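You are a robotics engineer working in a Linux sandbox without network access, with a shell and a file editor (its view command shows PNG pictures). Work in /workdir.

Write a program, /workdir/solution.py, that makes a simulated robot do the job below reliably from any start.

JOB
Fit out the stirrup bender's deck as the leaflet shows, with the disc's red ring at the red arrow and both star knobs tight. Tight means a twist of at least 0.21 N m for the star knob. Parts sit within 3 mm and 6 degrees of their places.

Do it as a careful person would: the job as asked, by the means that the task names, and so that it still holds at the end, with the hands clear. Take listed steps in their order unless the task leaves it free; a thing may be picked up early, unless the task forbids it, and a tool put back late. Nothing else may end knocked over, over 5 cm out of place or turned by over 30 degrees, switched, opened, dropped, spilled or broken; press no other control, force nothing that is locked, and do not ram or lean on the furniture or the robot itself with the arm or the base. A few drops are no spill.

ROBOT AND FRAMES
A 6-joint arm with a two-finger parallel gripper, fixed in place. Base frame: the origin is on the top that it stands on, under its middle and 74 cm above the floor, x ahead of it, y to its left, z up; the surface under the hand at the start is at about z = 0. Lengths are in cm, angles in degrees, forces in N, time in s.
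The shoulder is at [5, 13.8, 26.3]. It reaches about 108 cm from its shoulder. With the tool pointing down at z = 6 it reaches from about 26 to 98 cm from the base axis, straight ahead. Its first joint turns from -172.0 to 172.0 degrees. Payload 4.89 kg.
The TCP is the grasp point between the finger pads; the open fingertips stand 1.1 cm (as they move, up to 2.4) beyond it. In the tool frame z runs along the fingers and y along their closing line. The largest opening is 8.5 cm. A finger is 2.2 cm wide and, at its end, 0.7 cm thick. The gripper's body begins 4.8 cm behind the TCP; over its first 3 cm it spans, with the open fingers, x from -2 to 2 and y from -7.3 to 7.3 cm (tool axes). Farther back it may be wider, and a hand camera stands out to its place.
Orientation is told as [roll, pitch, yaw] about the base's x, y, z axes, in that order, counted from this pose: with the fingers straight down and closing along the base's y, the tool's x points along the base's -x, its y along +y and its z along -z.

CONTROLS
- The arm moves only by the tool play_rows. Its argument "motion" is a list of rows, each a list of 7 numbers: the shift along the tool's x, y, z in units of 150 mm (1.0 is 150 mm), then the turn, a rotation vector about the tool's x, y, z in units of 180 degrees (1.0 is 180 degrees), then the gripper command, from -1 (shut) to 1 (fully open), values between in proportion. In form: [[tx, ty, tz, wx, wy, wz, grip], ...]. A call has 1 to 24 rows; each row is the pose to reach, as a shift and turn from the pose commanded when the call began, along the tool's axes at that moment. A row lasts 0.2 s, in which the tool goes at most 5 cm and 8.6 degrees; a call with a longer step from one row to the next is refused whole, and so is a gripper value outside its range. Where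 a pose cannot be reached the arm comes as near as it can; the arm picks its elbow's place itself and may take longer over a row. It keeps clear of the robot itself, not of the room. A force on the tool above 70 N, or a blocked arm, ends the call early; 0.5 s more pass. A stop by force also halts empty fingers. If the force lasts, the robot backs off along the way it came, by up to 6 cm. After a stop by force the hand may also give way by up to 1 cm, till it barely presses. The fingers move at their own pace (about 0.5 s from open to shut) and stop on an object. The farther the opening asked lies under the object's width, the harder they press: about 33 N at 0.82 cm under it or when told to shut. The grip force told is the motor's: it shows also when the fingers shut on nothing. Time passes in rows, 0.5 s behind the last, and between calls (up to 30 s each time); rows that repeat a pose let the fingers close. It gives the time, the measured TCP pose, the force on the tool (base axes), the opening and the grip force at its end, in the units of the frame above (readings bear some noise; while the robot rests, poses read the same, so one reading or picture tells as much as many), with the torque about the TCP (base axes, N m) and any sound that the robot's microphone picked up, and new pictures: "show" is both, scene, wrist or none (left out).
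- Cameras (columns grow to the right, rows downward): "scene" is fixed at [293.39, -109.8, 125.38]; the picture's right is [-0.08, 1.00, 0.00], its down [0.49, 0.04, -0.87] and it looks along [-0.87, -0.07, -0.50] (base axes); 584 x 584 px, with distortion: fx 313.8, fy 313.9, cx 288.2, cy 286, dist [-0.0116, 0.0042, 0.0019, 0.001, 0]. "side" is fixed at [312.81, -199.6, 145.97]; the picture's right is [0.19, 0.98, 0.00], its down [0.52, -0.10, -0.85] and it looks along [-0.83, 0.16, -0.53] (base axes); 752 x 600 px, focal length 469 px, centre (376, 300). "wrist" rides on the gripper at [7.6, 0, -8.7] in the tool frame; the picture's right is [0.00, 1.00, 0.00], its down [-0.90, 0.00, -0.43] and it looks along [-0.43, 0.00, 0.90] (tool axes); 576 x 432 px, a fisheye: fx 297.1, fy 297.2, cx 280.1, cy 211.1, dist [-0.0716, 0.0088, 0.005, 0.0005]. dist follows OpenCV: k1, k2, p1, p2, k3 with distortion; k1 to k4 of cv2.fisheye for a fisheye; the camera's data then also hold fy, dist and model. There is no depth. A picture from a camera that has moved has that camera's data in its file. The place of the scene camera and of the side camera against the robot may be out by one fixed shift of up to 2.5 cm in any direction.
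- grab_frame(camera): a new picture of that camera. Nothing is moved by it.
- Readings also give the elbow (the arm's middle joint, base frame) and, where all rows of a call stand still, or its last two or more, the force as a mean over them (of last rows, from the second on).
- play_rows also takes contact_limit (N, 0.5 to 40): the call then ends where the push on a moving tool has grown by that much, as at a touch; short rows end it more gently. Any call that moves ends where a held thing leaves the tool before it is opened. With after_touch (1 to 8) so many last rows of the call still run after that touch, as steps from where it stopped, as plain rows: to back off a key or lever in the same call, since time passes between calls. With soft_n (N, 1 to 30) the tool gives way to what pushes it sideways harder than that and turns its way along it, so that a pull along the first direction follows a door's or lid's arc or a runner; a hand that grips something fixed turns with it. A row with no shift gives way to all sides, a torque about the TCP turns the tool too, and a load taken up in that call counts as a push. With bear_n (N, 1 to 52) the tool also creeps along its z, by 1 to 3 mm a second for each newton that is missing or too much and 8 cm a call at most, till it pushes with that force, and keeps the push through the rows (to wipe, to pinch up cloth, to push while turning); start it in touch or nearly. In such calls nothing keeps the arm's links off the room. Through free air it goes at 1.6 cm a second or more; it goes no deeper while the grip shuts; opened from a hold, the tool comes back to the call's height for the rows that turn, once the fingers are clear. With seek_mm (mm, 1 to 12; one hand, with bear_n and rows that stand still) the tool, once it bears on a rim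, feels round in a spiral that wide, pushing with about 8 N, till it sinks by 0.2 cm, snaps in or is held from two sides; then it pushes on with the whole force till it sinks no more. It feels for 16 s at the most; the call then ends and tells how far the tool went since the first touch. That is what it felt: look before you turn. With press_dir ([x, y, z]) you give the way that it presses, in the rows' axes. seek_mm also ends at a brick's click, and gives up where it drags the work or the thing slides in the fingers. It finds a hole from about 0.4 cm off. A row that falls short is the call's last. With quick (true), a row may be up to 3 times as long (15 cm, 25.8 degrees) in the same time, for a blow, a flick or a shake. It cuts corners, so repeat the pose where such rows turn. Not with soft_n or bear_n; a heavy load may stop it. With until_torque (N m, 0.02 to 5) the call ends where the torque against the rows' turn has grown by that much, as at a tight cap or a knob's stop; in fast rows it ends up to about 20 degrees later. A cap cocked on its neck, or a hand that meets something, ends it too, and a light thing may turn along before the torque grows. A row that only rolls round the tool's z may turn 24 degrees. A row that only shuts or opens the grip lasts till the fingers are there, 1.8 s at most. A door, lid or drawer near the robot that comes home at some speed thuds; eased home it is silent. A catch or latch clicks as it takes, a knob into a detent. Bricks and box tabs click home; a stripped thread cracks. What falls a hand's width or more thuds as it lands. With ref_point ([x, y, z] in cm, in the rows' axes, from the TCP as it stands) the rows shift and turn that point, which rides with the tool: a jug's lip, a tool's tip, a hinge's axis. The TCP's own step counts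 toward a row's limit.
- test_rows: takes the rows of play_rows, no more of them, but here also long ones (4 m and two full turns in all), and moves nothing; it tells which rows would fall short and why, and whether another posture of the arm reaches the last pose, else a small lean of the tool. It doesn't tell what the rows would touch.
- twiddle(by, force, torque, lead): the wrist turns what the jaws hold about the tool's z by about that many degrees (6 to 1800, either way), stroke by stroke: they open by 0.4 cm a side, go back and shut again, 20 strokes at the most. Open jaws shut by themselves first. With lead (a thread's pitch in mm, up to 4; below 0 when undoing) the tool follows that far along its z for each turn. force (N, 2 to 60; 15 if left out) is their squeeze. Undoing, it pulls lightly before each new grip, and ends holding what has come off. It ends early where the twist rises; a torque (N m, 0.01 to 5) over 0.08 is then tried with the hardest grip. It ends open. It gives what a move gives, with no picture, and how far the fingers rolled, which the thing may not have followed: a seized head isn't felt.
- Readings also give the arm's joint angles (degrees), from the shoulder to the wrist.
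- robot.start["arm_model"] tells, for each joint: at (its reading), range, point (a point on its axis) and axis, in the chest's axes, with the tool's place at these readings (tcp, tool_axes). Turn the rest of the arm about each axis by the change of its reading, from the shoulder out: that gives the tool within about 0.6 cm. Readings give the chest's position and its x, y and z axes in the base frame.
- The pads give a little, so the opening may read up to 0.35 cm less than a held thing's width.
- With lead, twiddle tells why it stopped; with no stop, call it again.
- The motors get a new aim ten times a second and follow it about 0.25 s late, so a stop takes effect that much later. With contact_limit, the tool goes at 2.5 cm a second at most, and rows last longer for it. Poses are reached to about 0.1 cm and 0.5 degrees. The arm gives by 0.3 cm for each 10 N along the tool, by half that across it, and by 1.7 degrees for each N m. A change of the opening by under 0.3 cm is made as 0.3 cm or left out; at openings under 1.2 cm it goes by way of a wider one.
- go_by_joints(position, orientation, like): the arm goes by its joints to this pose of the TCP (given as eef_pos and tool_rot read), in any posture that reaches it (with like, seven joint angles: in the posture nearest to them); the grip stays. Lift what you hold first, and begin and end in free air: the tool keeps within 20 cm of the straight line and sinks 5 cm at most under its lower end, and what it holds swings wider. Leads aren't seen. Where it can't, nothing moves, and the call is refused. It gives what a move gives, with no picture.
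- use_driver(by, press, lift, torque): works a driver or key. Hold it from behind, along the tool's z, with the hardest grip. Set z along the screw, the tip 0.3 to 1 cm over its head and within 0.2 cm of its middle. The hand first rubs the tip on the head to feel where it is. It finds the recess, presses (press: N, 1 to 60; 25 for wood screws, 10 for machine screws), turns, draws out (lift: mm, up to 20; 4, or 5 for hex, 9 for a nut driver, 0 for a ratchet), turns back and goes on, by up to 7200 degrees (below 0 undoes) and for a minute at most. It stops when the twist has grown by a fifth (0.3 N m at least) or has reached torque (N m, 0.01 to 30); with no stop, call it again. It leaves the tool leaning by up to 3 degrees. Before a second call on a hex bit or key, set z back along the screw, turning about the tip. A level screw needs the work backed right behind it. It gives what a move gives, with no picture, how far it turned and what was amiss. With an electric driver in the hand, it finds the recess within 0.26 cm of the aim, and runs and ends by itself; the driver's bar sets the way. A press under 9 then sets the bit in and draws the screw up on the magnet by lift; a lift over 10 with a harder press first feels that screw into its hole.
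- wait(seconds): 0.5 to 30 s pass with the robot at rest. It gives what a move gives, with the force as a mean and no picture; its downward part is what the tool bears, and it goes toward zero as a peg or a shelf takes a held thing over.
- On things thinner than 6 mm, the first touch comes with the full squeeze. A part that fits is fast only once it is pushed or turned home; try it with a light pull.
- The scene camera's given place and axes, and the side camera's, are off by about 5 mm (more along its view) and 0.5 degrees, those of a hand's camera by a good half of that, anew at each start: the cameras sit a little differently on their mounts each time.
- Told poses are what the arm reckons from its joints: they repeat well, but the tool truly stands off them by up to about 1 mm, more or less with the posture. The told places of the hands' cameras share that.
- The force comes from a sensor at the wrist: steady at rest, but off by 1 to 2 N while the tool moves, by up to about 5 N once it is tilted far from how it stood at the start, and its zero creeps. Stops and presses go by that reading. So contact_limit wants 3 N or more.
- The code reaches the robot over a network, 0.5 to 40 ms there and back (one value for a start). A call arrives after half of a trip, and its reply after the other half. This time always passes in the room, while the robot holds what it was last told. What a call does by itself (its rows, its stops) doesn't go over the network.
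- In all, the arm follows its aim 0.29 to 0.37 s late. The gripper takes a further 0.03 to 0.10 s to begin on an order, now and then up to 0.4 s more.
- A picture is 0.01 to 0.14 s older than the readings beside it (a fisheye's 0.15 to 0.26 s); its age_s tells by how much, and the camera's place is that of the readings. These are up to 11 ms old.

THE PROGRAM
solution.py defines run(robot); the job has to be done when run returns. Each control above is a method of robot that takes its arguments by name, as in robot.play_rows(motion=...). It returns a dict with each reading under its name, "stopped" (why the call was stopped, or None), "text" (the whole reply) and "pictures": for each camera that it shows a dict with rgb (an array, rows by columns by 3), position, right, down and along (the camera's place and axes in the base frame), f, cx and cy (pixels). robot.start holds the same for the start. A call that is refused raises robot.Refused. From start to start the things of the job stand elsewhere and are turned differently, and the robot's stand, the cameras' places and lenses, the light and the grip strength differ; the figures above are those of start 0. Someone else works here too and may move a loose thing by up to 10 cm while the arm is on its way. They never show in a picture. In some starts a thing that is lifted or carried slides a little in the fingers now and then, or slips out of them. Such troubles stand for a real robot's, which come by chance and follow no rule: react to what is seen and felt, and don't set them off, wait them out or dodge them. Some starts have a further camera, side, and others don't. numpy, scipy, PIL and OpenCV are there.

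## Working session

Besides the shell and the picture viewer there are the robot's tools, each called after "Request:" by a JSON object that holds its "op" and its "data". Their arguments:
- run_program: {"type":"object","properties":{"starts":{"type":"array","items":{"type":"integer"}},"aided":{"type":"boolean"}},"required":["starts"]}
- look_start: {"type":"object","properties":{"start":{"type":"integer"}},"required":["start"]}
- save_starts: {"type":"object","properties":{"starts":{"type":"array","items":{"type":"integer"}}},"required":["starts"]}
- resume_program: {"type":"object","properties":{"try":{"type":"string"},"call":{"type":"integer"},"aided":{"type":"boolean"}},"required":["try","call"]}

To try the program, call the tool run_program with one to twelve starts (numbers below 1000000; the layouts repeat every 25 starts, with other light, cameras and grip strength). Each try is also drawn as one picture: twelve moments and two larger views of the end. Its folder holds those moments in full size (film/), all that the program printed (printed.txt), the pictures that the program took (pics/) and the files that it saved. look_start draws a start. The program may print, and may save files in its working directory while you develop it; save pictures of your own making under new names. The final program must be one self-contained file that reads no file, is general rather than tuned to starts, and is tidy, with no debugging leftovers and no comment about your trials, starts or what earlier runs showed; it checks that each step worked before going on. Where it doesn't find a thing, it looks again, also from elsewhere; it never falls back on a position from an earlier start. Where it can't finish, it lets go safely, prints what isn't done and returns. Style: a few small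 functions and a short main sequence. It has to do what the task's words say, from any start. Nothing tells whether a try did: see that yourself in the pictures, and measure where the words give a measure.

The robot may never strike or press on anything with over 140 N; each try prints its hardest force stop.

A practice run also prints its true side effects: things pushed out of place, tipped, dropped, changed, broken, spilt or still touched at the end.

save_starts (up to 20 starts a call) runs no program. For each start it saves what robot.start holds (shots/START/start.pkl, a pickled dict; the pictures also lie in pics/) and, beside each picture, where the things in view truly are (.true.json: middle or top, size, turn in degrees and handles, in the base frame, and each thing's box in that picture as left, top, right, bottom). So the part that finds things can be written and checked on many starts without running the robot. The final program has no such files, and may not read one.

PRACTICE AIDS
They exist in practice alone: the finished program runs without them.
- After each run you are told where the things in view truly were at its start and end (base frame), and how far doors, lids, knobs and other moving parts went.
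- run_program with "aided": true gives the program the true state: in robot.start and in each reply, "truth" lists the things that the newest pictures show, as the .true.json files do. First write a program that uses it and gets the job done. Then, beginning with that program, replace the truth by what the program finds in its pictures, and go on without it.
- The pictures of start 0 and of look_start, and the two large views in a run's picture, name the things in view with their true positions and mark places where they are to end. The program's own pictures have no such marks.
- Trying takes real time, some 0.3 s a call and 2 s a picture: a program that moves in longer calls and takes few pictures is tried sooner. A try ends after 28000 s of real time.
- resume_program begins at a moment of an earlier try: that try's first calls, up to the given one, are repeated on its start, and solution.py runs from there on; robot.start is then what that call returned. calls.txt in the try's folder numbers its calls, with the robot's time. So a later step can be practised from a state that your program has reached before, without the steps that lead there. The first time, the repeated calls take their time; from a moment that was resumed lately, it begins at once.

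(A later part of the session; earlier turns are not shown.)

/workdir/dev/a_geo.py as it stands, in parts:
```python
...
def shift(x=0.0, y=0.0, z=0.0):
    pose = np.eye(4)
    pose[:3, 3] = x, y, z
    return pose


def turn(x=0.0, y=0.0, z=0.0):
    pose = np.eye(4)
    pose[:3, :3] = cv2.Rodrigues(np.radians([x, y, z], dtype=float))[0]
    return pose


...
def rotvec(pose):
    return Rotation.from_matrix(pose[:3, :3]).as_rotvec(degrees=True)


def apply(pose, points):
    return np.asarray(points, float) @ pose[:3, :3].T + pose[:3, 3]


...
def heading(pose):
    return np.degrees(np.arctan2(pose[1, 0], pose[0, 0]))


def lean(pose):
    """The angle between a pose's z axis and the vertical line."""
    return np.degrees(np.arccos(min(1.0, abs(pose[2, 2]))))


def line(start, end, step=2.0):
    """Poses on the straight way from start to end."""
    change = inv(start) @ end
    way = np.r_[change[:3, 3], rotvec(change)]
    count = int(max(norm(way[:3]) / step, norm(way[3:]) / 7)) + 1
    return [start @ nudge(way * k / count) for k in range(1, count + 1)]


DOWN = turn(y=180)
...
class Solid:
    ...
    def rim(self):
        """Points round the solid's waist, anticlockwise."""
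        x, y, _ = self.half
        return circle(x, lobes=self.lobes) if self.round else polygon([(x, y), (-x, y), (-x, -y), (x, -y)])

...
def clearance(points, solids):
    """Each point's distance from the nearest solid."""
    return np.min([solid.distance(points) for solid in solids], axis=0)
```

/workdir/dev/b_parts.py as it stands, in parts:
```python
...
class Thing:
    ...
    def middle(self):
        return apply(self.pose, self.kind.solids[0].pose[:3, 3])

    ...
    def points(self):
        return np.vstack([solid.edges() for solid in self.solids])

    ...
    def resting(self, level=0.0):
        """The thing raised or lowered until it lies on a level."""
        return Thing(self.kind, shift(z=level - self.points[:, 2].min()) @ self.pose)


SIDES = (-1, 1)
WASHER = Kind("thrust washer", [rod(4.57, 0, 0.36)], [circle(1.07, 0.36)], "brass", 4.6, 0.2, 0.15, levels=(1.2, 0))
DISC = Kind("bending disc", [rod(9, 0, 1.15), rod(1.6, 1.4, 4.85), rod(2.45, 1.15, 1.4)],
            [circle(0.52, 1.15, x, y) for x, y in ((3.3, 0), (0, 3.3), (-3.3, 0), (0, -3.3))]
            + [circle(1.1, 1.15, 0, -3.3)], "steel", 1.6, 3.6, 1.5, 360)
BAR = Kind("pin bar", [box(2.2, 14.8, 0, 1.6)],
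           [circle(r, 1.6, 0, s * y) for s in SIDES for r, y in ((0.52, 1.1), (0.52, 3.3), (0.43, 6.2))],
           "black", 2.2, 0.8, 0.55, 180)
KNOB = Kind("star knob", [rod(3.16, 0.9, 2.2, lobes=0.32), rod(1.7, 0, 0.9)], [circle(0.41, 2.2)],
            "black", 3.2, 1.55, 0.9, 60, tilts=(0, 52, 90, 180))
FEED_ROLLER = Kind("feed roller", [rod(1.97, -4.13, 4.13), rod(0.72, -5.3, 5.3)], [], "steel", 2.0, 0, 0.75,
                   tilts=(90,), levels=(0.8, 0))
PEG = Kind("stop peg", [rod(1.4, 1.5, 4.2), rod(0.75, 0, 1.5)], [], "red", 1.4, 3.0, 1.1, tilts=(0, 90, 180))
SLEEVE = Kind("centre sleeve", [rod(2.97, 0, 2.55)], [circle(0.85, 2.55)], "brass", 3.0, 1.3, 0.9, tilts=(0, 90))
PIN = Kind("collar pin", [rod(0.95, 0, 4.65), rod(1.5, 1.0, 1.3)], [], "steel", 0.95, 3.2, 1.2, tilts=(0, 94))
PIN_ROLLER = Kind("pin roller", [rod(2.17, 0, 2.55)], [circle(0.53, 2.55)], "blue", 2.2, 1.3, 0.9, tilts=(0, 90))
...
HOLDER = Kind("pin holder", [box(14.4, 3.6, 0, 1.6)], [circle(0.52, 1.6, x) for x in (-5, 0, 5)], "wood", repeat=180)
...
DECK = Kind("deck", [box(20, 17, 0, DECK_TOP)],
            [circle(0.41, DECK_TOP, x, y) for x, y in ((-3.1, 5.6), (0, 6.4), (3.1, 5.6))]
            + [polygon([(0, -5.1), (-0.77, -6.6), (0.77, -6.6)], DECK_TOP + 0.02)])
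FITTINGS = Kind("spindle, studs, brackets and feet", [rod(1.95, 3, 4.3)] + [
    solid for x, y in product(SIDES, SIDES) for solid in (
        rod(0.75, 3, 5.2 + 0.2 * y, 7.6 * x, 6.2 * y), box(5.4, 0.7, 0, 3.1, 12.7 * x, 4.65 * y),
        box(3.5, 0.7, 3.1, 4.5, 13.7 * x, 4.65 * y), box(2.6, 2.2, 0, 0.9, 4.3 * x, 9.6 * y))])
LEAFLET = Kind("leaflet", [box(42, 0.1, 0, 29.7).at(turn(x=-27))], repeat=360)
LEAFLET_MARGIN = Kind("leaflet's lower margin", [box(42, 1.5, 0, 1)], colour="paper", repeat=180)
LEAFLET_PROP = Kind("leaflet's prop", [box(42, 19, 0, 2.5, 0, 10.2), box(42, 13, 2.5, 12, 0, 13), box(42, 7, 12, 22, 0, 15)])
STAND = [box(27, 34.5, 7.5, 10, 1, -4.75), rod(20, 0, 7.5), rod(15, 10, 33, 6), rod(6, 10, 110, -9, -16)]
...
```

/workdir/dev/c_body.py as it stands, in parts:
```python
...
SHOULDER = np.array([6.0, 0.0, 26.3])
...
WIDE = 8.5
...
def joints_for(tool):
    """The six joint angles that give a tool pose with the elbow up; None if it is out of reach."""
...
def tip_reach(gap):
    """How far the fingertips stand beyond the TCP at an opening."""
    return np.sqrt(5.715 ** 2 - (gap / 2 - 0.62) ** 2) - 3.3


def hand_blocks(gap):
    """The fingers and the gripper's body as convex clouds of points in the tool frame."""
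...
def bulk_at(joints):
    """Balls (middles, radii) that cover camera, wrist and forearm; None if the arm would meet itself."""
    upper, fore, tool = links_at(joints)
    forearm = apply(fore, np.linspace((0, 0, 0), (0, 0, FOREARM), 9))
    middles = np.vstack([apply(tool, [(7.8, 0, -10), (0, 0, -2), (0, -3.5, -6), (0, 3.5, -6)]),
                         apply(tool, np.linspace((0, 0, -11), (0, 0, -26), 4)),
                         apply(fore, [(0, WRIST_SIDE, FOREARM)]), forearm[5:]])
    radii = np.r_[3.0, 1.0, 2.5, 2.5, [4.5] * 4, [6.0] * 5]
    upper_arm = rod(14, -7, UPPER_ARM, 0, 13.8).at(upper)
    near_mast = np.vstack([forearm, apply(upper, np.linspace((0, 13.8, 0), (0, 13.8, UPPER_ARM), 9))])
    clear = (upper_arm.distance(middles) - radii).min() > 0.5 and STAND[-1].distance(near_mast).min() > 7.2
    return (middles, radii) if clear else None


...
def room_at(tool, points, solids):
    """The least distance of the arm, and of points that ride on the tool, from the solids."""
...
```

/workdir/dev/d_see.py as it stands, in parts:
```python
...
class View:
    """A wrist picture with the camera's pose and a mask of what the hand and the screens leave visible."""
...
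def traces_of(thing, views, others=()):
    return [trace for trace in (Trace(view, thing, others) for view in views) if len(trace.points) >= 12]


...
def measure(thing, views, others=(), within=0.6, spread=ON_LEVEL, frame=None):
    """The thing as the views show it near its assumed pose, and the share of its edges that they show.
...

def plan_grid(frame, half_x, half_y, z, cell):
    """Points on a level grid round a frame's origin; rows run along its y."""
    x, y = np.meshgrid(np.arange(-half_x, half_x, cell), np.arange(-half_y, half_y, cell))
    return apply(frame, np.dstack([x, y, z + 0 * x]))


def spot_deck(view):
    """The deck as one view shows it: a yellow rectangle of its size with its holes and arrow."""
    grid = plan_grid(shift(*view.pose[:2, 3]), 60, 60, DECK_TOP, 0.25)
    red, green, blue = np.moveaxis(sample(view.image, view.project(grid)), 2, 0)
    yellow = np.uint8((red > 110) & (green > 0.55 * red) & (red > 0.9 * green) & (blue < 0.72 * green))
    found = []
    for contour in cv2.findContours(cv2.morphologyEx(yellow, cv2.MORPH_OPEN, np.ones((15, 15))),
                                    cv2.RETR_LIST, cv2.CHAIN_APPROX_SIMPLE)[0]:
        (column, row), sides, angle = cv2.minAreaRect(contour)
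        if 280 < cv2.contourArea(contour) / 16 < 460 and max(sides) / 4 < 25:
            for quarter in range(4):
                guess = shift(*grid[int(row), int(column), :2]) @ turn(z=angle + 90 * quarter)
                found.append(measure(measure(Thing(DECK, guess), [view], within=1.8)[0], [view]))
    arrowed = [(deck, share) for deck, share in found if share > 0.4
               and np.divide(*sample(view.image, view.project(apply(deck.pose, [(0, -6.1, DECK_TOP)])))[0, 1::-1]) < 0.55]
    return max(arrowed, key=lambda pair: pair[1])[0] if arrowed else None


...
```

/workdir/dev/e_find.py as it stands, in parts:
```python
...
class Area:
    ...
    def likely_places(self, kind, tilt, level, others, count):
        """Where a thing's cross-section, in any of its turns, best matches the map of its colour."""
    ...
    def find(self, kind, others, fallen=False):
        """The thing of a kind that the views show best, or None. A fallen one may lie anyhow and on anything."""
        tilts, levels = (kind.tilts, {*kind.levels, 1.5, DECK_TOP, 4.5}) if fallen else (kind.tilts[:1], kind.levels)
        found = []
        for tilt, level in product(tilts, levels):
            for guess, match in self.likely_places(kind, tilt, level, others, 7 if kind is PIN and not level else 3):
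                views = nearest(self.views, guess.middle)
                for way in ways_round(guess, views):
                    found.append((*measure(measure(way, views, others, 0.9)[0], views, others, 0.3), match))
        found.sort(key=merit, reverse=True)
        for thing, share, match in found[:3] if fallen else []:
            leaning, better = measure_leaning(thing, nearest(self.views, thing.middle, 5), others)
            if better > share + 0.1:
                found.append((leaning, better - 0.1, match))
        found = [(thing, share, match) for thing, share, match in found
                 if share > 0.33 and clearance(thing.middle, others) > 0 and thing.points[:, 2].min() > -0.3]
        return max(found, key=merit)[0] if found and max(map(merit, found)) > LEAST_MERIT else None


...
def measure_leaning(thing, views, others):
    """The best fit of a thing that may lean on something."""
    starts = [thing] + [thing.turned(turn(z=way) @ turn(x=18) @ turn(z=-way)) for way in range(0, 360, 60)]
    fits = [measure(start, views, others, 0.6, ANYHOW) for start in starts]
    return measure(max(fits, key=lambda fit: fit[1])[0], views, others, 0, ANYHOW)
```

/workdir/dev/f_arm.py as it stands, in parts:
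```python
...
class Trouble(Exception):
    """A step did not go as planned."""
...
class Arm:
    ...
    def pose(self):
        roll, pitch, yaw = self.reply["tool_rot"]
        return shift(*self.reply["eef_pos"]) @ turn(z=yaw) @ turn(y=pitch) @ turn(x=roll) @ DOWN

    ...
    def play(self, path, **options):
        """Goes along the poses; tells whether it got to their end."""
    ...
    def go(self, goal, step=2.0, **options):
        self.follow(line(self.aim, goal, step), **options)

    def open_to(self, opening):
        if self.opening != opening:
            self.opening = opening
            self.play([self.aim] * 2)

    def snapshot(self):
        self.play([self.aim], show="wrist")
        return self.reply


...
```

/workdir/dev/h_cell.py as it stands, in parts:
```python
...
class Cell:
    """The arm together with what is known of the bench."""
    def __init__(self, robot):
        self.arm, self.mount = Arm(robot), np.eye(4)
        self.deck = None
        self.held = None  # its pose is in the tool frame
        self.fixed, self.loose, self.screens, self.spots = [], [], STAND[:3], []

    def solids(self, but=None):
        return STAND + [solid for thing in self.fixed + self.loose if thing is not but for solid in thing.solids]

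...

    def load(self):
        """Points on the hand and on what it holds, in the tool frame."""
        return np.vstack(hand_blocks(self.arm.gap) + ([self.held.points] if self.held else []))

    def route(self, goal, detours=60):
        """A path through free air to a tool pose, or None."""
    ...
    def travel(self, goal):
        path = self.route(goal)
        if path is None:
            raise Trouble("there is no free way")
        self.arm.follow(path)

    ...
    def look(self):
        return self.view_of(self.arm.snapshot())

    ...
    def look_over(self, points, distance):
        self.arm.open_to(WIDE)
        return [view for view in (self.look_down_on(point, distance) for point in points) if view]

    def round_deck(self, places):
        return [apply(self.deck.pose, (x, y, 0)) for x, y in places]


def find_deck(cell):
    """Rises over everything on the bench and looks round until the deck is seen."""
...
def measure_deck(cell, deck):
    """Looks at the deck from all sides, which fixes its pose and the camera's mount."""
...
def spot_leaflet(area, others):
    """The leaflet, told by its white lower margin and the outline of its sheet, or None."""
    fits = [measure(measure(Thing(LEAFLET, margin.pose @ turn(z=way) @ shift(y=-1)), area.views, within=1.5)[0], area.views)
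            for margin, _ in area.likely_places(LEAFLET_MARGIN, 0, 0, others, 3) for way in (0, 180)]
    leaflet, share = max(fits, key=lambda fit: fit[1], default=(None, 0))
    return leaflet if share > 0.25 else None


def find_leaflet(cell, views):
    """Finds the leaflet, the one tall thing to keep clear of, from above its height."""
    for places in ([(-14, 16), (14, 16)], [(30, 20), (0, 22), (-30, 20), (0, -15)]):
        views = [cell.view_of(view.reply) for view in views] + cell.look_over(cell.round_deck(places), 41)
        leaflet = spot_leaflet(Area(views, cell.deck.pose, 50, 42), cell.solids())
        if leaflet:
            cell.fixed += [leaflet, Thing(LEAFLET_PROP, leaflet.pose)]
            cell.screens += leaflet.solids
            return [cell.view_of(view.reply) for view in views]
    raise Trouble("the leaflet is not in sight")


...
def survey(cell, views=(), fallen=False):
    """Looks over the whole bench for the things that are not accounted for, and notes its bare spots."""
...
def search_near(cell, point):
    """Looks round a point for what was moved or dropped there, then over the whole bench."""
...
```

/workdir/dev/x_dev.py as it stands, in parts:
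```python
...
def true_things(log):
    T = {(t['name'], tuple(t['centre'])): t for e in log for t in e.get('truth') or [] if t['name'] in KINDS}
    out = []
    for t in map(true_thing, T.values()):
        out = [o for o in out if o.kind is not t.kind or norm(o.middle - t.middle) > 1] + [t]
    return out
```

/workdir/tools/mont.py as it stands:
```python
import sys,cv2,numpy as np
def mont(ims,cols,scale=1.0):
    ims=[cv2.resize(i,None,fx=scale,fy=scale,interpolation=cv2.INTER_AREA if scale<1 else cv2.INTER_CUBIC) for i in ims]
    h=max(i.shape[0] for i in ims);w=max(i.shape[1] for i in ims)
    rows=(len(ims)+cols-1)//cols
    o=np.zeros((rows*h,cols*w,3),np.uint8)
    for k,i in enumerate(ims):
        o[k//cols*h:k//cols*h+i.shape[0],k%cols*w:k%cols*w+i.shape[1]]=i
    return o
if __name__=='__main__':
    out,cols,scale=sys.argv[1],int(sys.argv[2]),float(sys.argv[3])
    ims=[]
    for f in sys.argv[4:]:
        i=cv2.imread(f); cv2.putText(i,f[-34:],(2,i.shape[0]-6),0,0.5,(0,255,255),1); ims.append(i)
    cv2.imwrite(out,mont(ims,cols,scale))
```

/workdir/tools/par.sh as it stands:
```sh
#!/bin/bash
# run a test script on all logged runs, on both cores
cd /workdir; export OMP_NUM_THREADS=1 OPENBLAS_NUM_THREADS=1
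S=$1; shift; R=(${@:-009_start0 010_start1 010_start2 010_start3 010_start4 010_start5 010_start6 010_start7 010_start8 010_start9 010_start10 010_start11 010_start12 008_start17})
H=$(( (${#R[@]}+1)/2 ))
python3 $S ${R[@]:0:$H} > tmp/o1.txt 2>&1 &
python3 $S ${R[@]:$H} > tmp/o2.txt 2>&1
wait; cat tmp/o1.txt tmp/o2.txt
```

```bash
cd /workdir && python3 - <<'E'
s=open('dev/h_cell.py').read()
a=s.index('    fits = [measure(measure(Thing(LEAFLET'); b=s.index('def find_leaflet')
s=s[:a]+'''    fits = [measure(Thing(LEAFLET, margin.pose @ turn(z=way) @ shift(along, -1)), area.views[-6:], within=1.5)
            for margin, _ in area.likely_places(LEAFLET_MARGIN, 0, 0, others, 2)
            for way, along in product((0, 180), range(-8, 9, 2))]
    if not fits:
        return None
    leaflet, share = measure(best_of(fits)[0], area.views)
    return leaflet if share > 0.35 else None


'''+s[b:]
open('dev/h_cell.py','w').write(s)
s=open('dev/d_see.py').read()
s=s.replace('''def plan_grid(''','''def best_of(fits):
    return max(fits, key=lambda fit: fit[1])


def plan_grid(''').replace("max(arrowed, key=lambda pair: pair[1])[0]","best_of(arrowed)[0]")
open('dev/d_see.py','w').write(s)
s=open('dev/e_find.py').read()
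s=s.replace('''                    found.append((*measure(measure(way, views, others, 0.9)[0], views, others, 0.3), match))
''','''                    rough, _ = best_of(measure(way, views, others, within) for within in (0.3, 1.0))
                    found.append((*measure(rough, views, others, 0.3), match))
''').replace("max(fits, key=lambda fit: fit[1])[0]","best_of(fits)[0]")
open('dev/e_find.py','w').write(s)
E
cat > dev/k_grasp.py <<'E'
# ---------------------------------------------------------------- choosing a grasp

SLACK = 1.1  # the fingers open this much wider than a part
LIFT = 8.0


@dataclass
class Grasp:
    pick: np.ndarray  # the tool's pose
    held: Thing  # the part in the tool frame, once the fingers are shut
    width: float
    cost: float


def alike(thing):
    """All poses in which a part fills the same space."""
    kind, flips = thing.kind, [np.eye(4)]
    if kind in (WASHER, BAR, FEED_ROLLER, SLEEVE, PIN_ROLLER):
        flips.append(kind.solids[0].pose @ turn(x=180) @ inv(kind.solids[0].pose))
    every = kind.repeat if kind.repeat > 90 else 15
    return [thing.pose @ flip @ turn(z=angle) for flip in flips for angle in range(0, 360, every)]


def holds_of(kind):
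    """The ways to hold a part: the fingertips' pose in its frame, the width, a sideways roll and a cost."""
    tilts = [turn(y=tilt) @ DOWN for tilt in (*range(-170, 181, 10), -135, -45, 45, 135)]
    if kind is BAR:
        for spin, tilt, along, roll in product((90, 270), tilts, (0, -1.5, 1.5), (0, -10, 10, -20, 20)):
            yield shift(0, along, kind.grip) @ turn(z=spin) @ tilt, kind.width, roll, 8 * abs(along) + abs(roll)
        return
    for spin, tilt in product(range(0, 360, 15), tilts):
        yield shift(z=kind.grip) @ turn(z=spin) @ tilt, kind.width, 0, 0
    if len(kind.tilts) > 1:
        length = Thing(kind, np.eye(4)).points[:, 2].max()
        for end, tilt, aside in product((90, -90), tilts, (0, -0.7, 0.7)):
            yield shift(z=length / 2) @ turn(x=end) @ tilt @ shift(aside), length, 0, 30 + 10 * abs(aside)


def grasps_of(thing):
    """The grasps that get a fair bite of a part and keep the fingers over the level it lies on."""
    kind, level = thing.kind, thing.points[:, 2].min()
    core = np.outer(kind.grip + kind.depth * np.linspace(-0.8, 0.8, 9), (0, 0, 1))
    for hold, width, roll, cost in holds_of(kind):
        if (thing.pose @ hold)[2, 2] > -0.6:
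            continue
        for depth in (1, 0.6, 0.3):
            tips = hold @ shift(z=depth * kind.depth)
            pick = thing.pose @ hold @ turn(x=roll) @ shift(z=depth * kind.depth)
            rise = max(0.0, level + 0.06 - pick[2, 3] + abs(pick[2, :2]) @ (1.1, width / 2 + 1.25))
            pick, tips = shift(z=rise) @ pick, shift(*(rise * thing.pose[2, :3])) @ tips
            x, _, z = apply(inv(tips), core).T
            if np.minimum(1.1 - abs(x), -z).max() > 0.22:
                back = shift(z=-tip_reach(width))
                yield Grasp(pick @ back, Thing(kind, inv(tips @ back)), width, cost + 10 * (1 - depth) + 10 * rise)


def way_out(tool, rise=LIFT):
    """From a grasp: a short way straight up, then back along the fingers."""
    lifted = shift(z=1.5) @ tool
    return [lifted, lifted @ shift(z=-(rise - 1.5) / max(0.5, -tool[2, 2]))]


def strain(path, width, solids):
    """How much a way is disliked: for leaning, for tight room and for a twisted wrist."""
    hand, room = np.vstack(hand_blocks(width + SLACK) + hand_blocks(width)[:2]), 1.0
    for tool in path:
        room = min(room, room_at(tool, hand, solids))
        if room < 0.02 or apply(tool, hand)[:, 2].min() < 0:
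            return np.inf
    return lean(path[0]) + 25 * (1 - room) ** 2 + abs(joints_for(path[0])[5]) / 30


def plan_move(thing, goals, solids, most_lean):
    """The best grasp that takes a thing to one of the goal poses, and that goal; None if there is none."""
    best, lowest, known, goals = None, np.inf, {}, np.array(goals)
    for grasp in sorted(grasps_of(thing), key=lambda grasp: grasp.cost + lean(grasp.pick)):
        places = goals @ inv(grasp.held.pose)
        places = places[places[:, 2, 2] < -np.cos(np.radians(most_lean))]
        if not len(places) or grasp.cost + lean(grasp.pick) + min(map(lean, places)) >= lowest:
            continue
        lifted, out = way_out(grasp.pick)
        cost = grasp.cost + strain([grasp.pick, lifted, *line(lifted, out, 3)], grasp.width, solids)
        for place in places:
            if cost + lean(place) < lowest:
                key = (place.round(2) + 0).tobytes()
                if key not in known:
                    known[key] = strain([shift(z=rise) @ place for rise in (0, 2, LIFT)], grasp.width, solids)
                if cost + known[key] < lowest:
                    best, lowest = (grasp, place @ grasp.held.pose), cost + known[key]
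    return best


def plan_aside(thing, spots, solids):
    """A move to a roomy, handy spot that leaves the thing upright or, failing that, on its side; or None."""
    kind, spots = thing.kind, np.reshape(spots, (-1, 3))
    dislike = (abs(norm((spots - SHOULDER)[:, :2], axis=1) - 52) + 0.3 * norm(spots - thing.middle, axis=1)
               - 3 * np.minimum(clearance(spots, solids), 12))
    for tilt in [tilt for tilt in kind.tilts if tilt == 0 or 80 < tilt < 100]:
        for spot in spots[np.argsort(dislike)[:12:6]]:
            across = np.degrees(np.arctan2(*(spot - SHOULDER)[1::-1])) + 90
            lying = [Thing(kind, shift(*spot) @ turn(z=across + way) @ turn(y=tilt)).resting()
                     for way in range(0, 360, 45 if kind.repeat > 90 else 180 if tilt else 360)]
            move = plan_move(thing, [pose for goal in lying for pose in alike(goal)], solids, 52)
            if move:
                return move
    return None


E
cat > dev/m_job.py <<'E'
# ---------------------------------------------------------------- handling a part

def locate(cell, kind):
    """A loose part of a kind, measured from above, and that view. It is searched for if it is not in place."""
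    for _ in range(4):
        things = [thing for thing in cell.loose if thing.kind is kind]
        if not things:
            survey(cell, fallen=True)
            continue
        thing = things[-1]
        views = cell.look_over([thing.middle], 19)
        seen, share = measure(thing, views, cell.solids(but=thing), 0.4)
        if share > 0.28 or not traces_of(thing, views):
            thing.pose = seen.pose
            return thing, views
        lose(cell, thing)
    raise Trouble(f"no {kind.name} was found")


def lose(cell, thing):
    cell.loose = [other for other in cell.loose if other is not thing]
    search_near(cell, thing.middle)


def pick_up(cell, thing, views, grasp):
    """Takes a part, after a last look from just over it."""
    arm = cell.arm
    cell.travel(way_out(grasp.pick)[1])
    arm.open_to(grasp.width + SLACK)
    arm.go(way_out(grasp.pick, 4)[1], 0.5, contact_limit=8)
    late, others = cell.look(), cell.solids(but=thing)
    seen, share = measure(thing, [late], others)
    if share < 0.25:
        raise Trouble(f"the {thing.kind.name} is no longer where it was")
    if norm(seen.middle - thing.middle) < 0.25:
        seen, _ = measure(seen, views + [late], others, 0)
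    pick = seen.pose @ inv(thing.pose) @ grasp.pick
    lifted, out = way_out(pick)
    arm.play(line(arm.aim, lifted, 0.5) + line(lifted, pick, 0.3), contact_limit=6)
    short = (inv(pick) @ arm.pose)[2, 3]
    if short < -0.3:
        raise Trouble(f"the fingers met something on the way to the {thing.kind.name}")
    arm.open_to(grasp.width + 0.25)
    arm.open_to(0)
    if abs(arm.gap - grasp.width) > 0.4:
        raise Trouble(f"the fingers missed the {thing.kind.name}")
    cell.held, cell.width = Thing(thing.kind, shift(z=-short) @ grasp.held.pose), grasp.width
    cell.loose.remove(thing)
    arm.go(lifted, 0.5, contact_limit=25)
    arm.go(out, 1)
    check_hold(cell)


def check_hold(cell):
    """Looks at the part in the fingers and notes how it has slid or swung there."""
    arm, kind = cell.arm, cell.held.kind
    views = [View(arm.snapshot(), cell.mount)]
    if not cell.holding():
        raise Trouble(f"the {kind.name} slipped out")
    thing = Thing(kind, arm.pose @ cell.held.pose)
    frame = shift(*apply(thing.pose, (0, 0, kind.grip))) @ turn(z=heading(arm.pose @ turn(z=90)) - 90)
    for swings in ((0,), (0, -7, 7, -14, 14, -21, 21)):
        seen, share = best_of(
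            measure(Thing(kind, frame @ turn(y=swing) @ shift(z=-drop) @ inv(frame) @ thing.pose), views,
                    within=0, spread=(0.05, 0.05, 0.3, 0.2, 2.5, 0.2), frame=frame)
            for swing, drop in product(swings, np.arange(-0.25, kind.depth + 1.1, 0.25)))
        if share > 0.45:
            break
    slid = norm(seen.middle - thing.middle) > 0.2 or norm(rotvec(inv(thing.pose) @ seen.pose)) > 2.5
    if slid and share > max(0.3, 0.08 + measure(thing, views, within=0, spread=(0.05, 0.05, 0.03, 0.2, 0.3, 0.2))[1]):
        cell.held = Thing(kind, inv(arm.pose) @ seen.pose)


def lower(cell, goal, entry):
    """Brings the held part over a goal pose and down until it bears."""
    arm = cell.arm
    height = max(entry + 3, LIFT - 1 - Thing(cell.held.kind, goal).points[:, 2].min())
    cell.travel(shift(z=height) @ goal @ inv(cell.held.pose))
    check_hold(cell)
    place = goal @ inv(cell.held.pose)
    arm.go(shift(z=entry + 2) @ place, 0.5, contact_limit=8)
    if arm.play(line(arm.aim, shift(z=entry + 0.5) @ place, 0.4), contact_limit=5):
        arm.play(line(arm.aim, shift(z=-0.5) @ place, 0.12), contact_limit=5)


def height_over(cell, goal):
    return (cell.arm.pose @ cell.held.pose - goal)[2, 3]


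def insert(cell, goal, entry):
    """Lowers the held part into its seat, feeling for the way in if it lands on the rim."""
    arm = cell.arm
    for seek in (2, 4):
        lower(cell, goal, entry)
        if height_over(cell, goal) > 0.3:
            arm.play([arm.aim] * 6, bear_n=10, seek_mm=seek, press_dir=(-arm.aim[2, :3]).tolist())
        if height_over(cell, goal) > 0.3:
            check_hold(cell)
        if height_over(cell, goal) <= 0.3:
            return
        arm.go(shift(z=3) @ arm.aim, 0.5, contact_limit=25)
    raise Trouble(f"the {cell.held.kind.name} does not go in")


def let_go(cell):
    """Opens the fingers a little and draws them up out of everything."""
    arm, cell.held = cell.arm, None
    if arm.opening == 0:
        arm.open_to(min(WIDE, arm.gap + SLACK))
    rise = LIFT + 4 - arm.pose[2, 3]
    for tool in way_out(arm.aim, max(5.5, rise)) if rise > 0 else []:
        arm.play(line(arm.aim, tool, 1))


def set_aside(cell, thing, views):
    """Puts a part down at a handier spot, or in a handier way."""
    move = plan_aside(thing, cell.spots, cell.solids(but=thing))
    if not move:
        raise Trouble(f"the fingers cannot get at the {thing.kind.name}")
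    grasp, goal = move
    pick_up(cell, thing, views, grasp)
    lower(cell, goal, 0)
    let_go(cell)
    cell.loose.append(Thing(thing.kind, goal))


def free_hand(cell):
    """Puts down what the fingers still hold, on bare bench if there is a way, and draws back."""
    arm = cell.arm
    if cell.holding():
        arm.play(line(arm.aim, shift(z=max(0.0, 14 - arm.pose[2, 3])) @ arm.aim, 0.5), contact_limit=25)
        here = arm.aim @ cell.held.pose
        roomy = [spot for spot in cell.spots if clearance(spot, cell.solids()) > 9]
        for spot in sorted(roomy, key=lambda spot: norm(spot - here[:3, 3]))[:40:4]:
            path = cell.route(shift(*(spot - here[:3, 3])[:2]) @ arm.aim, 10)
            if path:
                arm.play(path)
                break
    if cell.holding():
        drop = apply(arm.aim, cell.load())[:, 2].min() + 0.5
        arm.play(line(arm.aim, shift(z=-drop) @ arm.aim, 0.3), contact_limit=5)
    where = apply(arm.pose, (0, 0, 1))
    let_go(cell)
    return where


# ---------------------------------------------------------------- the job

@dataclass
class Seat:
    kind: Kind
    pose: np.ndarray  # in the deck's frame
    entry: float  # how far above that the part first meets its counterpart


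SEATS = [Seat(WASHER, shift(0, 0, 3), 1.3),
         Seat(DISC, shift(0, 0, 3.4), 0.9),
         *(Seat(BAR, shift(7.6 * side, 0, 3), 2.4) for side in SIDES),
         *(Seat(KNOB, shift(7.6 * side, 6.2, 4.6), 0.8) for side in SIDES),
         *(Seat(FEED_ROLLER, shift(13.7 * side, 0, 3.58) @ turn(x=90), 1.4) for side in SIDES),
         Seat(PEG, shift(0, 6.4, 1.5), 1.5),
         Seat(SLEEVE, shift(0, 0, 4.8), 3.6),
         *(Seat(PIN, shift(x, -3.3, 3.5), 1.2) for x in (0, -7.6)),
         *(Seat(PIN_ROLLER, shift(x, -3.3, 4.8), 3.35) for x in (0, -7.6))]
KNOB_TORQUE, KNOB_PITCH = 0.33, 1.25  # N m, mm


def screw_on(cell, goal, entry):
    """Stands the held knob on its stud and turns it until it is tight."""
    arm = cell.arm
    lower(cell, shift(z=entry) @ goal, 0)
    if not cell.holding() or abs(height_over(cell, goal) - entry) > 0.35:
        raise Trouble("the star knob is not on its stud")
    for _ in range(6):
        arm.twiddle(by=1800, force=15, torque=KNOB_TORQUE, lead=KNOB_PITCH)
        if "torque asked" in (arm.reply["stopped"] or ""):
            return
    cell.held = None
    raise Trouble("the star knob does not tighten")


def is_seated(cell, part, views):
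    """Whether the views show a part in its seat."""
    seen, share = measure(part, views, cell.solids(but=part), 0.65)
    return share > 0.3 and norm(seen.middle - part.middle) < 0.4


def in_the_way(cell, seated):
    """A loose part that a seated one would pen in, or None."""
    return next((thing for thing in cell.loose if thing.kind.width and thing.kind is not seated.kind
                 and clearance(thing.points, seated.solids).min() < 2), None)


def fit_part(cell, seat):
    """Fills a seat. After any trouble it frees the hand, finds the part anew and starts over."""
    seated = Thing(seat.kind, cell.deck.pose @ seat.pose)
    for _ in range(10):
        blocker = in_the_way(cell, seated)
        cell.loose.sort(key=lambda thing: thing is blocker)
        thing, views = locate(cell, blocker.kind if blocker else seat.kind)
        try:
            move = not blocker and plan_move(thing, alike(seated), cell.solids(but=thing), 2 if seat.kind is KNOB else 25)
            if not move:
                set_aside(cell, thing, views)
                continue
            grasp, goal = move
            pick_up(cell, thing, views, grasp)
            (screw_on if seat.kind is KNOB else insert)(cell, goal, seat.entry)
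            let_go(cell)
            if not is_seated(cell, seated, [cell.look()]):
                raise Trouble(f"the {seat.kind.name} is not in its seat")
            cell.fixed.append(seated)
            return
        except (Trouble, cell.arm.robot.Refused) as trouble:
            print(f"{seat.kind.name}: {trouble}; looking again")
            cell.loose = [other for other in cell.loose if other is not thing]
            search_near(cell, free_hand(cell))
    raise Trouble(f"the {seat.kind.name} could not be fitted")


def unseated(cell):
    """The names of the fitted parts that a last look from above does not show in their seats."""
    views = cell.look_over(cell.round_deck([(-9, 0), (9, 0), (0, -10)]), 27)
    return [part.kind.name for part in cell.fixed
            if part.kind.width and part.kind is not WASHER and not is_seated(cell, part, views)]


def run(robot):
    cell, to_do = Cell(robot), list(SEATS)
    try:
        views = measure_deck(cell, find_deck(cell))
        survey(cell, find_leaflet(cell, views))
        while to_do:
            fit_part(cell, to_do[0])
            to_do.pop(0)
        doubtful = unseated(cell)
        print(f"Not seen in place: {', '.join(doubtful)}" if doubtful else "The deck is fitted out and both knobs are tight.")
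    except (Trouble, robot.Refused) as trouble:
        free_hand(cell)
        print(f"Stopped: {trouble}. Not fitted: {', '.join(seat.kind.name for seat in to_do) or 'nothing'}")
E
python3 - <<'E'
s=open('/workdir/dev/f_arm.py').read()
s=s.replace('''    def snapshot(self):''','''    def twiddle(self, **options):
        self.reply = self.robot.twiddle(**options)
        self.aim, self.opening = self.pose, self.gap

    def snapshot(self):''')
open('/workdir/dev/f_arm.py','w').write(s)
s=open('/workdir/dev/h_cell.py').read()
s=s.replace('''        self.held = None  # its pose is in the tool frame
''','''        self.held, self.width = None, 0.0  # the held part, in the tool frame, and its width between the fingers
''').replace('''    def load(self):''','''    def holding(self):
        return self.held is not None and abs(self.arm.gap - self.width) < 0.45

    def load(self):''')
open('/workdir/dev/h_cell.py','w').write(s)
E
ls shots/5 shots/5/pics; python3 - <<'E'
import json,glob
for f in glob.glob('/workdir/shots/5/pics/*.true.json'):
    j=json.load(open(f)); print(f,len(j),str(j)[:300])
E
```

```text
shots/5:
pics
start.pkl

shots/5/pics:
000_scene.json
000_scene.png
000_scene.true.json
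000_side.json
000_side.png
000_side.true.json
000_wrist.json
000_wrist.png
000_wrist.true.json
/workdir/shots/5/pics/000_wrist.true.json 2 {'time_s': 0.0, 'things': [{'name': 'thrust washer', 'centre': [25.8, 22.5, 1.4], 'size': [4.6, 4.6, 0.4], 'yaw': -29.0, 'tilt': 0, 'foot_top_z': [1.2, 1.6], 'box': [166, 88, 204, 127]}, {'name': 'bending disc', 'centre': [23.5, 9.0, 2.5], 'size': [9.0, 9.0, 5.0], 'yaw': 46.0, 'tilt': 0, 'foot_top_z
/workdir/shots/5/pics/000_side.true.json 2 {'time_s': 0.0, 'things': [{'name': 'thrust washer', 'centre': [25.8, 22.5, 1.4], 'size': [4.6, 4.6, 0.4], 'yaw': -29.0, 'tilt': 0, 'foot_top_z': [1.2, 1.6]}, {'name': 'bending disc', 'centre': [23.5, 9.0, 2.5], 'size': [9.0, 9.0, 5.0], 'yaw': 46.0, 'tilt': 0, 'foot_top_z': [0.0, 5.0], 'box': [554, 
/workdir/shots/5/pics/000_scene.true.json 2 {'time_s': 0.0, 'things': [{'name': 'thrust washer', 'centre': [25.8, 22.5, 1.4], 'size': [4.6, 4.6, 0.4], 'yaw': -29.0, 'tilt': 0, 'foot_top_z': [1.2, 1.6]}, {'name': 'bending disc', 'centre': [23.5, 9.0, 2.5], 'size': [9.0, 9.0, 5.0], 'yaw': 46.0, 'tilt': 0, 'foot_top_z': [0.0, 5.0], 'box': [432, 
```

```bash
cd /workdir && cat > tools/t_plan.py <<'E'
exec(open('/workdir/tools/lib.py').read())
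def layout(s):
    T=[t for f in glob.glob(f'/workdir/shots/{s}/pics/*.true.json') for t in json.load(open(f))['things']]
    things=true_things([dict(truth=T)]); H=[t for t in things if t.kind is HOLDER][0]
    D=shift(*H.pose[:2,3])@turn(z=round(heading(H.pose)/45)*45)@shift(-27,-3)
    return D,things
if __name__=='__main__':
  for s in sys.argv[1:]:
    D,things=layout(s); t0=time.time(); L=[t for t in things if t.kind is LEAFLET][0]
    fixed=[Thing(DECK,D),Thing(FITTINGS,D),L,Thing(LEAFLET_PROP,L.pose)]; loose=[t for t in things if t is not L]; n=len(loose)
    sol=lambda but=None:STAND+[x for t in fixed+loose if t is not but for x in t.solids]
    g=plan_grid(D,45,25,0,2).reshape(-1,3); spots=g[clearance(g,sol())>5]; o=[]
    class C: pass
    C.loose=loose
    for seat in SEATS:
        seated=Thing(seat.kind,D@seat.pose)
        for k in range(5):
            b=in_the_way(C,seated); c=[t for t in loose if t.kind is seat.kind]
            if not c: break
            th=b or c[-1]
            mv=not b and plan_move(th,alike(seated),sol(th),2 if seat.kind is KNOB else 25)
            if mv:
                if lean(mv[0].pick)>1 or mv[0].cost>1: o.append(f'{th.kind.name} l{lean(mv[0].pick):.0f} c{mv[0].cost:.0f}')
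                loose.remove(th); fixed.append(seated); break
            mv=plan_aside(th,spots,sol(th)); loose.remove(th)
            if not mv: o.append(f'FAIL {th.kind.name} {th.middle}'); break
            o.append(f'aside {th.kind.name} l{lean(mv[0].pick):.0f}>{apply(inv(D),mv[1][:3,3])[:2].round()}'); loose.append(Thing(th.kind,mv[1]))
    print(s,n,f't{time.time()-t0:.0f}',' | '.join(o),flush=True)
E
tools/par.sh tools/t_plan.py $(seq 0 24)
```

```text
0 15 t10 bending disc l10 c0 | pin bar l0 c7 | pin bar l10 c7 | stop peg l0 c4 | centre sleeve l0 c7 | pin roller l0 c7 | pin roller l10 c7
Traceback (most recent call last):
  File "/workdir/tools/t_plan.py", line 9, in <module>
    D,things=layout(s); t0=time.time(); L=[t for t in things if t.kind is LEAFLET][0]
                                          ~~~~~~~~~~~~~~~~~~~~~~~~~~~~~~~~~~~~~~~~^^^
IndexError: list index out of range
Traceback (most recent call last):
  File "/workdir/tools/t_plan.py", line 9, in <module>
    D,things=layout(s); t0=time.time(); L=[t for t in things if t.kind is LEAFLET][0]
                                          ~~~~~~~~~~~~~~~~~~~~~~~~~~~~~~~~~~~~~~~~^^^
IndexError: list index out of range
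```

```bash
cd /workdir && python3 - <<'E'
s=open('dev/k_grasp.py').read()
s=s.replace("cost + 10 * (1 - depth) + 10 * rise","cost + 25 * (1 - depth) + 10 * rise").replace("25 * (1 - room) ** 2","25 * (1 - room) ** 4")
open('dev/k_grasp.py','w').write(s)
s=open('tools/t_plan.py').read()
s=s.replace("L=[t for t in things if t.kind is LEAFLET][0]","L=([t for t in things if t.kind is LEAFLET]+[Thing(LEAFLET,D@shift(2,24))])[0]")
s=s.replace("H=[t for t in things if t.kind is HOLDER][0]\n","H=[t for t in things if t.kind is HOLDER]\n    if not H: return None,things\n    H=H[0]\n")
s=s.replace("t0=time.time(); L=","t0=time.time()\n    if D is None: print(s,'no holder',len(things)); continue\n    L=")
open('tools/t_plan.py','w').write(s)
E
tools/par.sh tools/t_plan.py $(seq 0 24)
```

```text
0 15 t10 bending disc l10 c0 | pin bar l10 c10 | centre sleeve l0 c18 | pin roller l0 c10 | pin roller l10 c10
1 14 t8 pin bar l10 c12 | centre sleeve l0 c18 | pin roller l0 c10 | pin roller l0 c10
2 14 t11 aside star knob l20>[  5. -23.] | aside pin roller l0>[  3. -23.] | centre sleeve l0 c18 | pin roller l0 c10 | pin roller l0 c10
3 no holder 10
4 no holder 16
5 no holder 12
6 no holder 16
7 16 t9 bending disc l20 c0 | centre sleeve l0 c18 | pin roller l0 c10 | pin roller l0 c10
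8 15 t9 bending disc l20 c0 | pin bar l10 c18 | aside collar pin l0>[ 27. -13.] | centre sleeve l0 c18 | pin roller l0 c10 | pin roller l0 c10
9 15 t10 bending disc l10 c0 | pin bar l22 c15 | aside stop peg l0>[  9. -25.] | centre sleeve l0 c18 | pin roller l0 c10 | pin roller l0 c10
10 14 t9 aside pin roller l0>[-31.  21.] | stop peg l10 c0 | centre sleeve l0 c18 | pin roller l0 c10 | pin roller l0 c10
11 15 t6 bending disc l20 c0 | pin bar l10 c12 | collar pin l20 c0 | pin roller l0 c10 | pin roller l0 c10
12 15 t22 pin bar l20 c26 | aside star knob l20>[ -1. -23.] | aside star knob l10>[ -1. -23.] | aside star knob l10>[ -1. -23.] | aside star knob l10>[ -1. -23.] | aside star knob l10>[ -1. -23.] | aside star knob l10>[ -1. -23.] | aside star knob l10>[ -1. -23.] | aside star knob l10>[ -1. -23.] | aside star knob l10>[ -1. -23.] | aside star knob l10>[ -1. -23.] | feed roller l15 c4 | aside pin roller l0>[ 13. -23.] | centre sleeve l0 c18 | pin roller l0 c10 | pin roller l0 c10
13 14 t7 bending disc l10 c0 | pin bar l14 c14 | centre sleeve l0 c18 | pin roller l0 c10
14 14 t7 bending disc l10 c0 | pin bar l10 c28 | aside star knob l10>[  1. -23.] | centre sleeve l0 c18 | pin roller l0 c10
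15 no holder 11
16 no holder 11
17 no holder 13
18 no holder 14
19 no holder 13
20 16 t11 aside bending disc l30>[ 23. -21.] | aside collar pin l0>[ 23. -15.] | centre sleeve l0 c18 | pin roller l0 c10 | pin roller l0 c10
21 no holder 12
22 no holder 16
23 no holder 12
24 no holder 14
```

```bash
cd /workdir && python3 - <<'E'
s=open('dev/c_body.py').read()
s=s.replace("[(7.8, 0, -10), (0, 0, -2), (0, -3.5, -6), (0, 3.5, -6)]","[(7.8, 0, -10), (0, -3.5, -6.5), (0, 3.5, -6.5)]").replace("np.r_[3.0, 1.0, 2.5, 2.5,","np.r_[3.0, 2.5, 2.5,")
open('dev/c_body.py','w').write(s)
s=open('tools/t_plan.py').read()
s=s.replace("def layout(s):\n","def layout(s):\n    if 'start' in s:\n        d=load(s); return d['deck'],true_things([e for e in d['log'] if e['n']<=(d.get('survey') or 1e9)])\n")
open('tools/t_plan.py','w').write(s)
E
tools/par.sh tools/t_plan.py; grep -A2 "^star knob" runs/010_start12/printed.txt | cut -c1-200; grep -h "^calibration" runs/0*/printed.txt | cut -c1-70
```

```text
009_start0 17 t7 bending disc l10 c0 | pin bar l10 c10 | pin roller l10 c0
010_start1 17 t6 pin bar l10 c12
010_start2 17 t9 aside star knob l10>[  5. -23.] | aside star knob l20>[  5. -23.] | aside pin roller l0>[  5. -23.]
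010_start3 17 t7 pin bar l10 c10 | pin roller l20 c0
010_start4 17 t7 bending disc l20 c10 | aside pin roller l0>[ 23. -13.]
010_start5 17 t8 bending disc l20 c10 | aside pin bar l53>[  9. -23.] | aside pin roller l0>[  9. -23.] | centre sleeve l10 c0
010_start6 17 t7 bending disc l10 c18
010_start7 17 t6 bending disc l20 c0
010_start8 17 t7 bending disc l20 c0 | pin bar l10 c18 | aside collar pin l0>[ 27. -13.]
010_start9 17 t8 bending disc l10 c0 | pin bar l22 c15 | aside stop peg l0>[  9. -25.] | aside collar pin l0>[ 15. -17.]
010_start10 17 t9 aside star knob l20>[  3. -25.] | aside pin roller l0>[-35.  23.] | stop peg l10 c0
010_start11 17 t9 bending disc l20 c0 | pin bar l10 c12 | aside centre sleeve l30>[ 13. -21.] | collar pin l20 c0
010_start12 17 t20 pin bar l20 c26 | aside star knob l20>[ -1. -23.] | aside star knob l10>[ -1. -23.] | aside star knob l10>[ -1. -23.] | aside star knob l10>[ -1. -23.] | aside star knob l10>[ -1. -23.] | aside star knob l10>[ -1. -23.] | aside star knob l10>[ -1. -23.] | aside star knob l10>[ -1. -23.] | aside star knob l10>[ -1. -23.] | aside star knob l10>[ -1. -23.] | feed roller l15 c4 | aside pin roller l0>[ 13. -23.]
008_start17 17 t8 bending disc l10 c0 | FAIL pin bar [ 3.8 14.5  0.8]
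star knob [ 13.2 -86.5   0. ]
  top [ 13.23 -86.46  -0.  ] 0.93
  plan 0.1 [-94.1   68.17  44.19 112.36  90.     9.43] 0 [-73.46  27.8  117.14 144.93  89.99  16.54]
--
star knob [ 26.  -96.3   0. ]
  top [ 26.01 -96.24  -0.  ] 0.94
TROUBLE 194 no grasp t: 469.3; eef_pos: [26.99, -88.74, 11.93]; tool_rot: [0.1, -0.1, 81.5]; force: [0.8, 0.3, -0.1]; mean force: [0.36, 0.24, 0.0]; ft_torque: [-0.05, 0.12, 0.03]; finger_gap: 8.5; gr
calibration 8 [38.98 22.51  0.  ] [ 0.01  0.01 -0.  ] [-0.01  0.04  0.
calibration 8 [ 57.7  -18.73  -0.  ] [  0.01   0.01 -44.98] [-0.18  0.
calibration 8 [49.   22.48  0.  ] [-0.01  0.01 -0.09] [-0.21 -0.25  0.
calibration 8 [44.04 27.48  0.  ] [ 0. -0. -0.] [-0.03 -0.13  0.43] [-
calibration 8 [54.07 27.44  0.  ] [-0.02 -0.01 -0.02] [ 0.08 -0.2   0.
calibration 8 [44.04 12.43  0.  ] [-0.02  0.01 -0.07] [-0.11 -0.13  0.
calibration 8 [ 27.55 -53.96   0.  ] [  0.02   0.01 -90.01] [-0.19  0.
calibration 8 [53.94 27.5   0.  ] [-0.    0.02 -0.11] [-0.15 -0.45  0.
calibration 8 [ 57.69 -18.72  -0.  ] [  0.01   0.   -45.02] [-0.2   0.
calibration 8 [39.02 22.52  0.  ] [0.01 0.   0.01] [-0.17 -0.02  0.01]
calibration 8 [49.05 17.5  -0.  ] [ 0.  -0.  -0.1] [0.04 0.16 0.04] [-
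calibration 8 [44.01 27.46 -0.  ] [-0.02  0.    0.03] [-0.   -0.03 -0.
calibration 8 [49.03 17.38  0.  ] [-0.03  0.01  0.02] [-0.08  0.1   0.
calibration 8 [33.98 27.48  0.  ] [-0.01  0.01  0.03] [-0.02 -0.2   0.
calibration 8 [49.03 17.49 -0.  ] [-0.   -0.    0.02] [-0.41  0.09 -0.
```

```bash
cd /workdir && python3 - <<'E'
__name__='x'
exec(open('/workdir/tools/t_plan.py').read())
for r in ('008_start17','010_start5'):
    D,things=layout(r); th=min([t for t in things if t.kind is BAR],key=lambda t:norm(t.middle))
    sol=STAND+[s for t in things+[Thing(DECK,D),Thing(FITTINGS,D)] if t is not th for s in t.solids]
    print(r,th.middle,heading(th.pose),[(t.kind.name,t.middle.round()) for t in things if norm(t.middle-th.middle)<25])
    hand=np.vstack(hand_blocks(3.3))
    for along in (0,-2,2,-4,4,-6,6):
        o=[]
        for roll in (0,10,20,25,30,35,40,45,50):
            ok=[]
            for spin,tilt,sg in product((90,270),range(-60,61,10),(1,-1)):
                pick=th.pose@shift(0,along,.8)@turn(z=spin)@turn(y=tilt)@DOWN@turn(x=roll*sg)@shift(z=.3-tip_reach(2.2))
                if room_at(pick,hand,sol)>0.02: ok.append(abs(tilt))
            if ok: o.append(f'r{roll}:t{min(ok)}')
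        print('  along',along,o)
E
```

```text
008_start17 [ 3.8 14.5  0.8] -99.0 [('pin bar', array([ 4., 14.,  1.]))]
  along 0 ['r20:t60', 'r25:t30', 'r30:t10', 'r35:t0', 'r40:t0', 'r45:t0', 'r50:t0']
  along -2 ['r20:t50', 'r25:t20', 'r30:t10', 'r35:t0', 'r40:t0', 'r45:t0', 'r50:t0']
  along 2 ['r25:t40', 'r30:t20', 'r35:t0', 'r40:t0', 'r45:t0', 'r50:t0']
  along -4 ['r20:t40', 'r25:t20', 'r30:t0', 'r35:t0', 'r40:t0', 'r45:t0', 'r50:t0']
  along 4 ['r25:t50', 'r30:t30', 'r35:t0', 'r40:t0', 'r45:t0', 'r50:t0']
  along -6 ['r20:t20', 'r25:t10', 'r30:t0', 'r35:t0', 'r40:t0', 'r45:t0', 'r50:t0']
  along 6 ['r0:t60', 'r10:t60', 'r25:t60', 'r30:t30', 'r35:t10', 'r40:t0', 'r45:t0', 'r50:t0']
010_start5 [ 5.9 15.4  0.8] -73.0 [('thrust washer', array([26., 22.,  1.])), ('bending disc', array([24.,  9.,  1.])), ('centre sleeve', array([19., 25.,  1.])), ('pin bar', array([10., 36.,  1.])), ('pin bar', array([ 6., 15.,  1.])), ('washer rest', array([26., 22.,  1.]))]
  along 0 ['r10:t60', 'r20:t30', 'r25:t20', 'r30:t10', 'r35:t0', 'r40:t0', 'r45:t0', 'r50:t0']
  along -2 ['r10:t60', 'r20:t30', 'r25:t20', 'r30:t10', 'r35:t0', 'r40:t0', 'r45:t0', 'r50:t0']
  along 2 ['r0:t60', 'r10:t40', 'r20:t30', 'r25:t20', 'r30:t0', 'r35:t0', 'r40:t0', 'r45:t0', 'r50:t0']
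  along -4 ['r20:t40', 'r25:t30', 'r30:t10', 'r35:t0', 'r40:t0', 'r45:t0', 'r50:t0']
  along 4 ['r0:t50', 'r10:t30', 'r20:t20', 'r25:t10', 'r30:t0', 'r35:t0', 'r40:t0', 'r45:t0', 'r50:t0']
  along -6 ['r20:t60', 'r25:t40', 'r30:t30', 'r35:t10', 'r40:t0', 'r45:t0', 'r50:t0']
  along 6 ['r0:t40', 'r10:t30', 'r20:t20', 'r25:t10', 'r30:t0', 'r35:t0', 'r40:t0', 'r45:t0', 'r50:t0']
```

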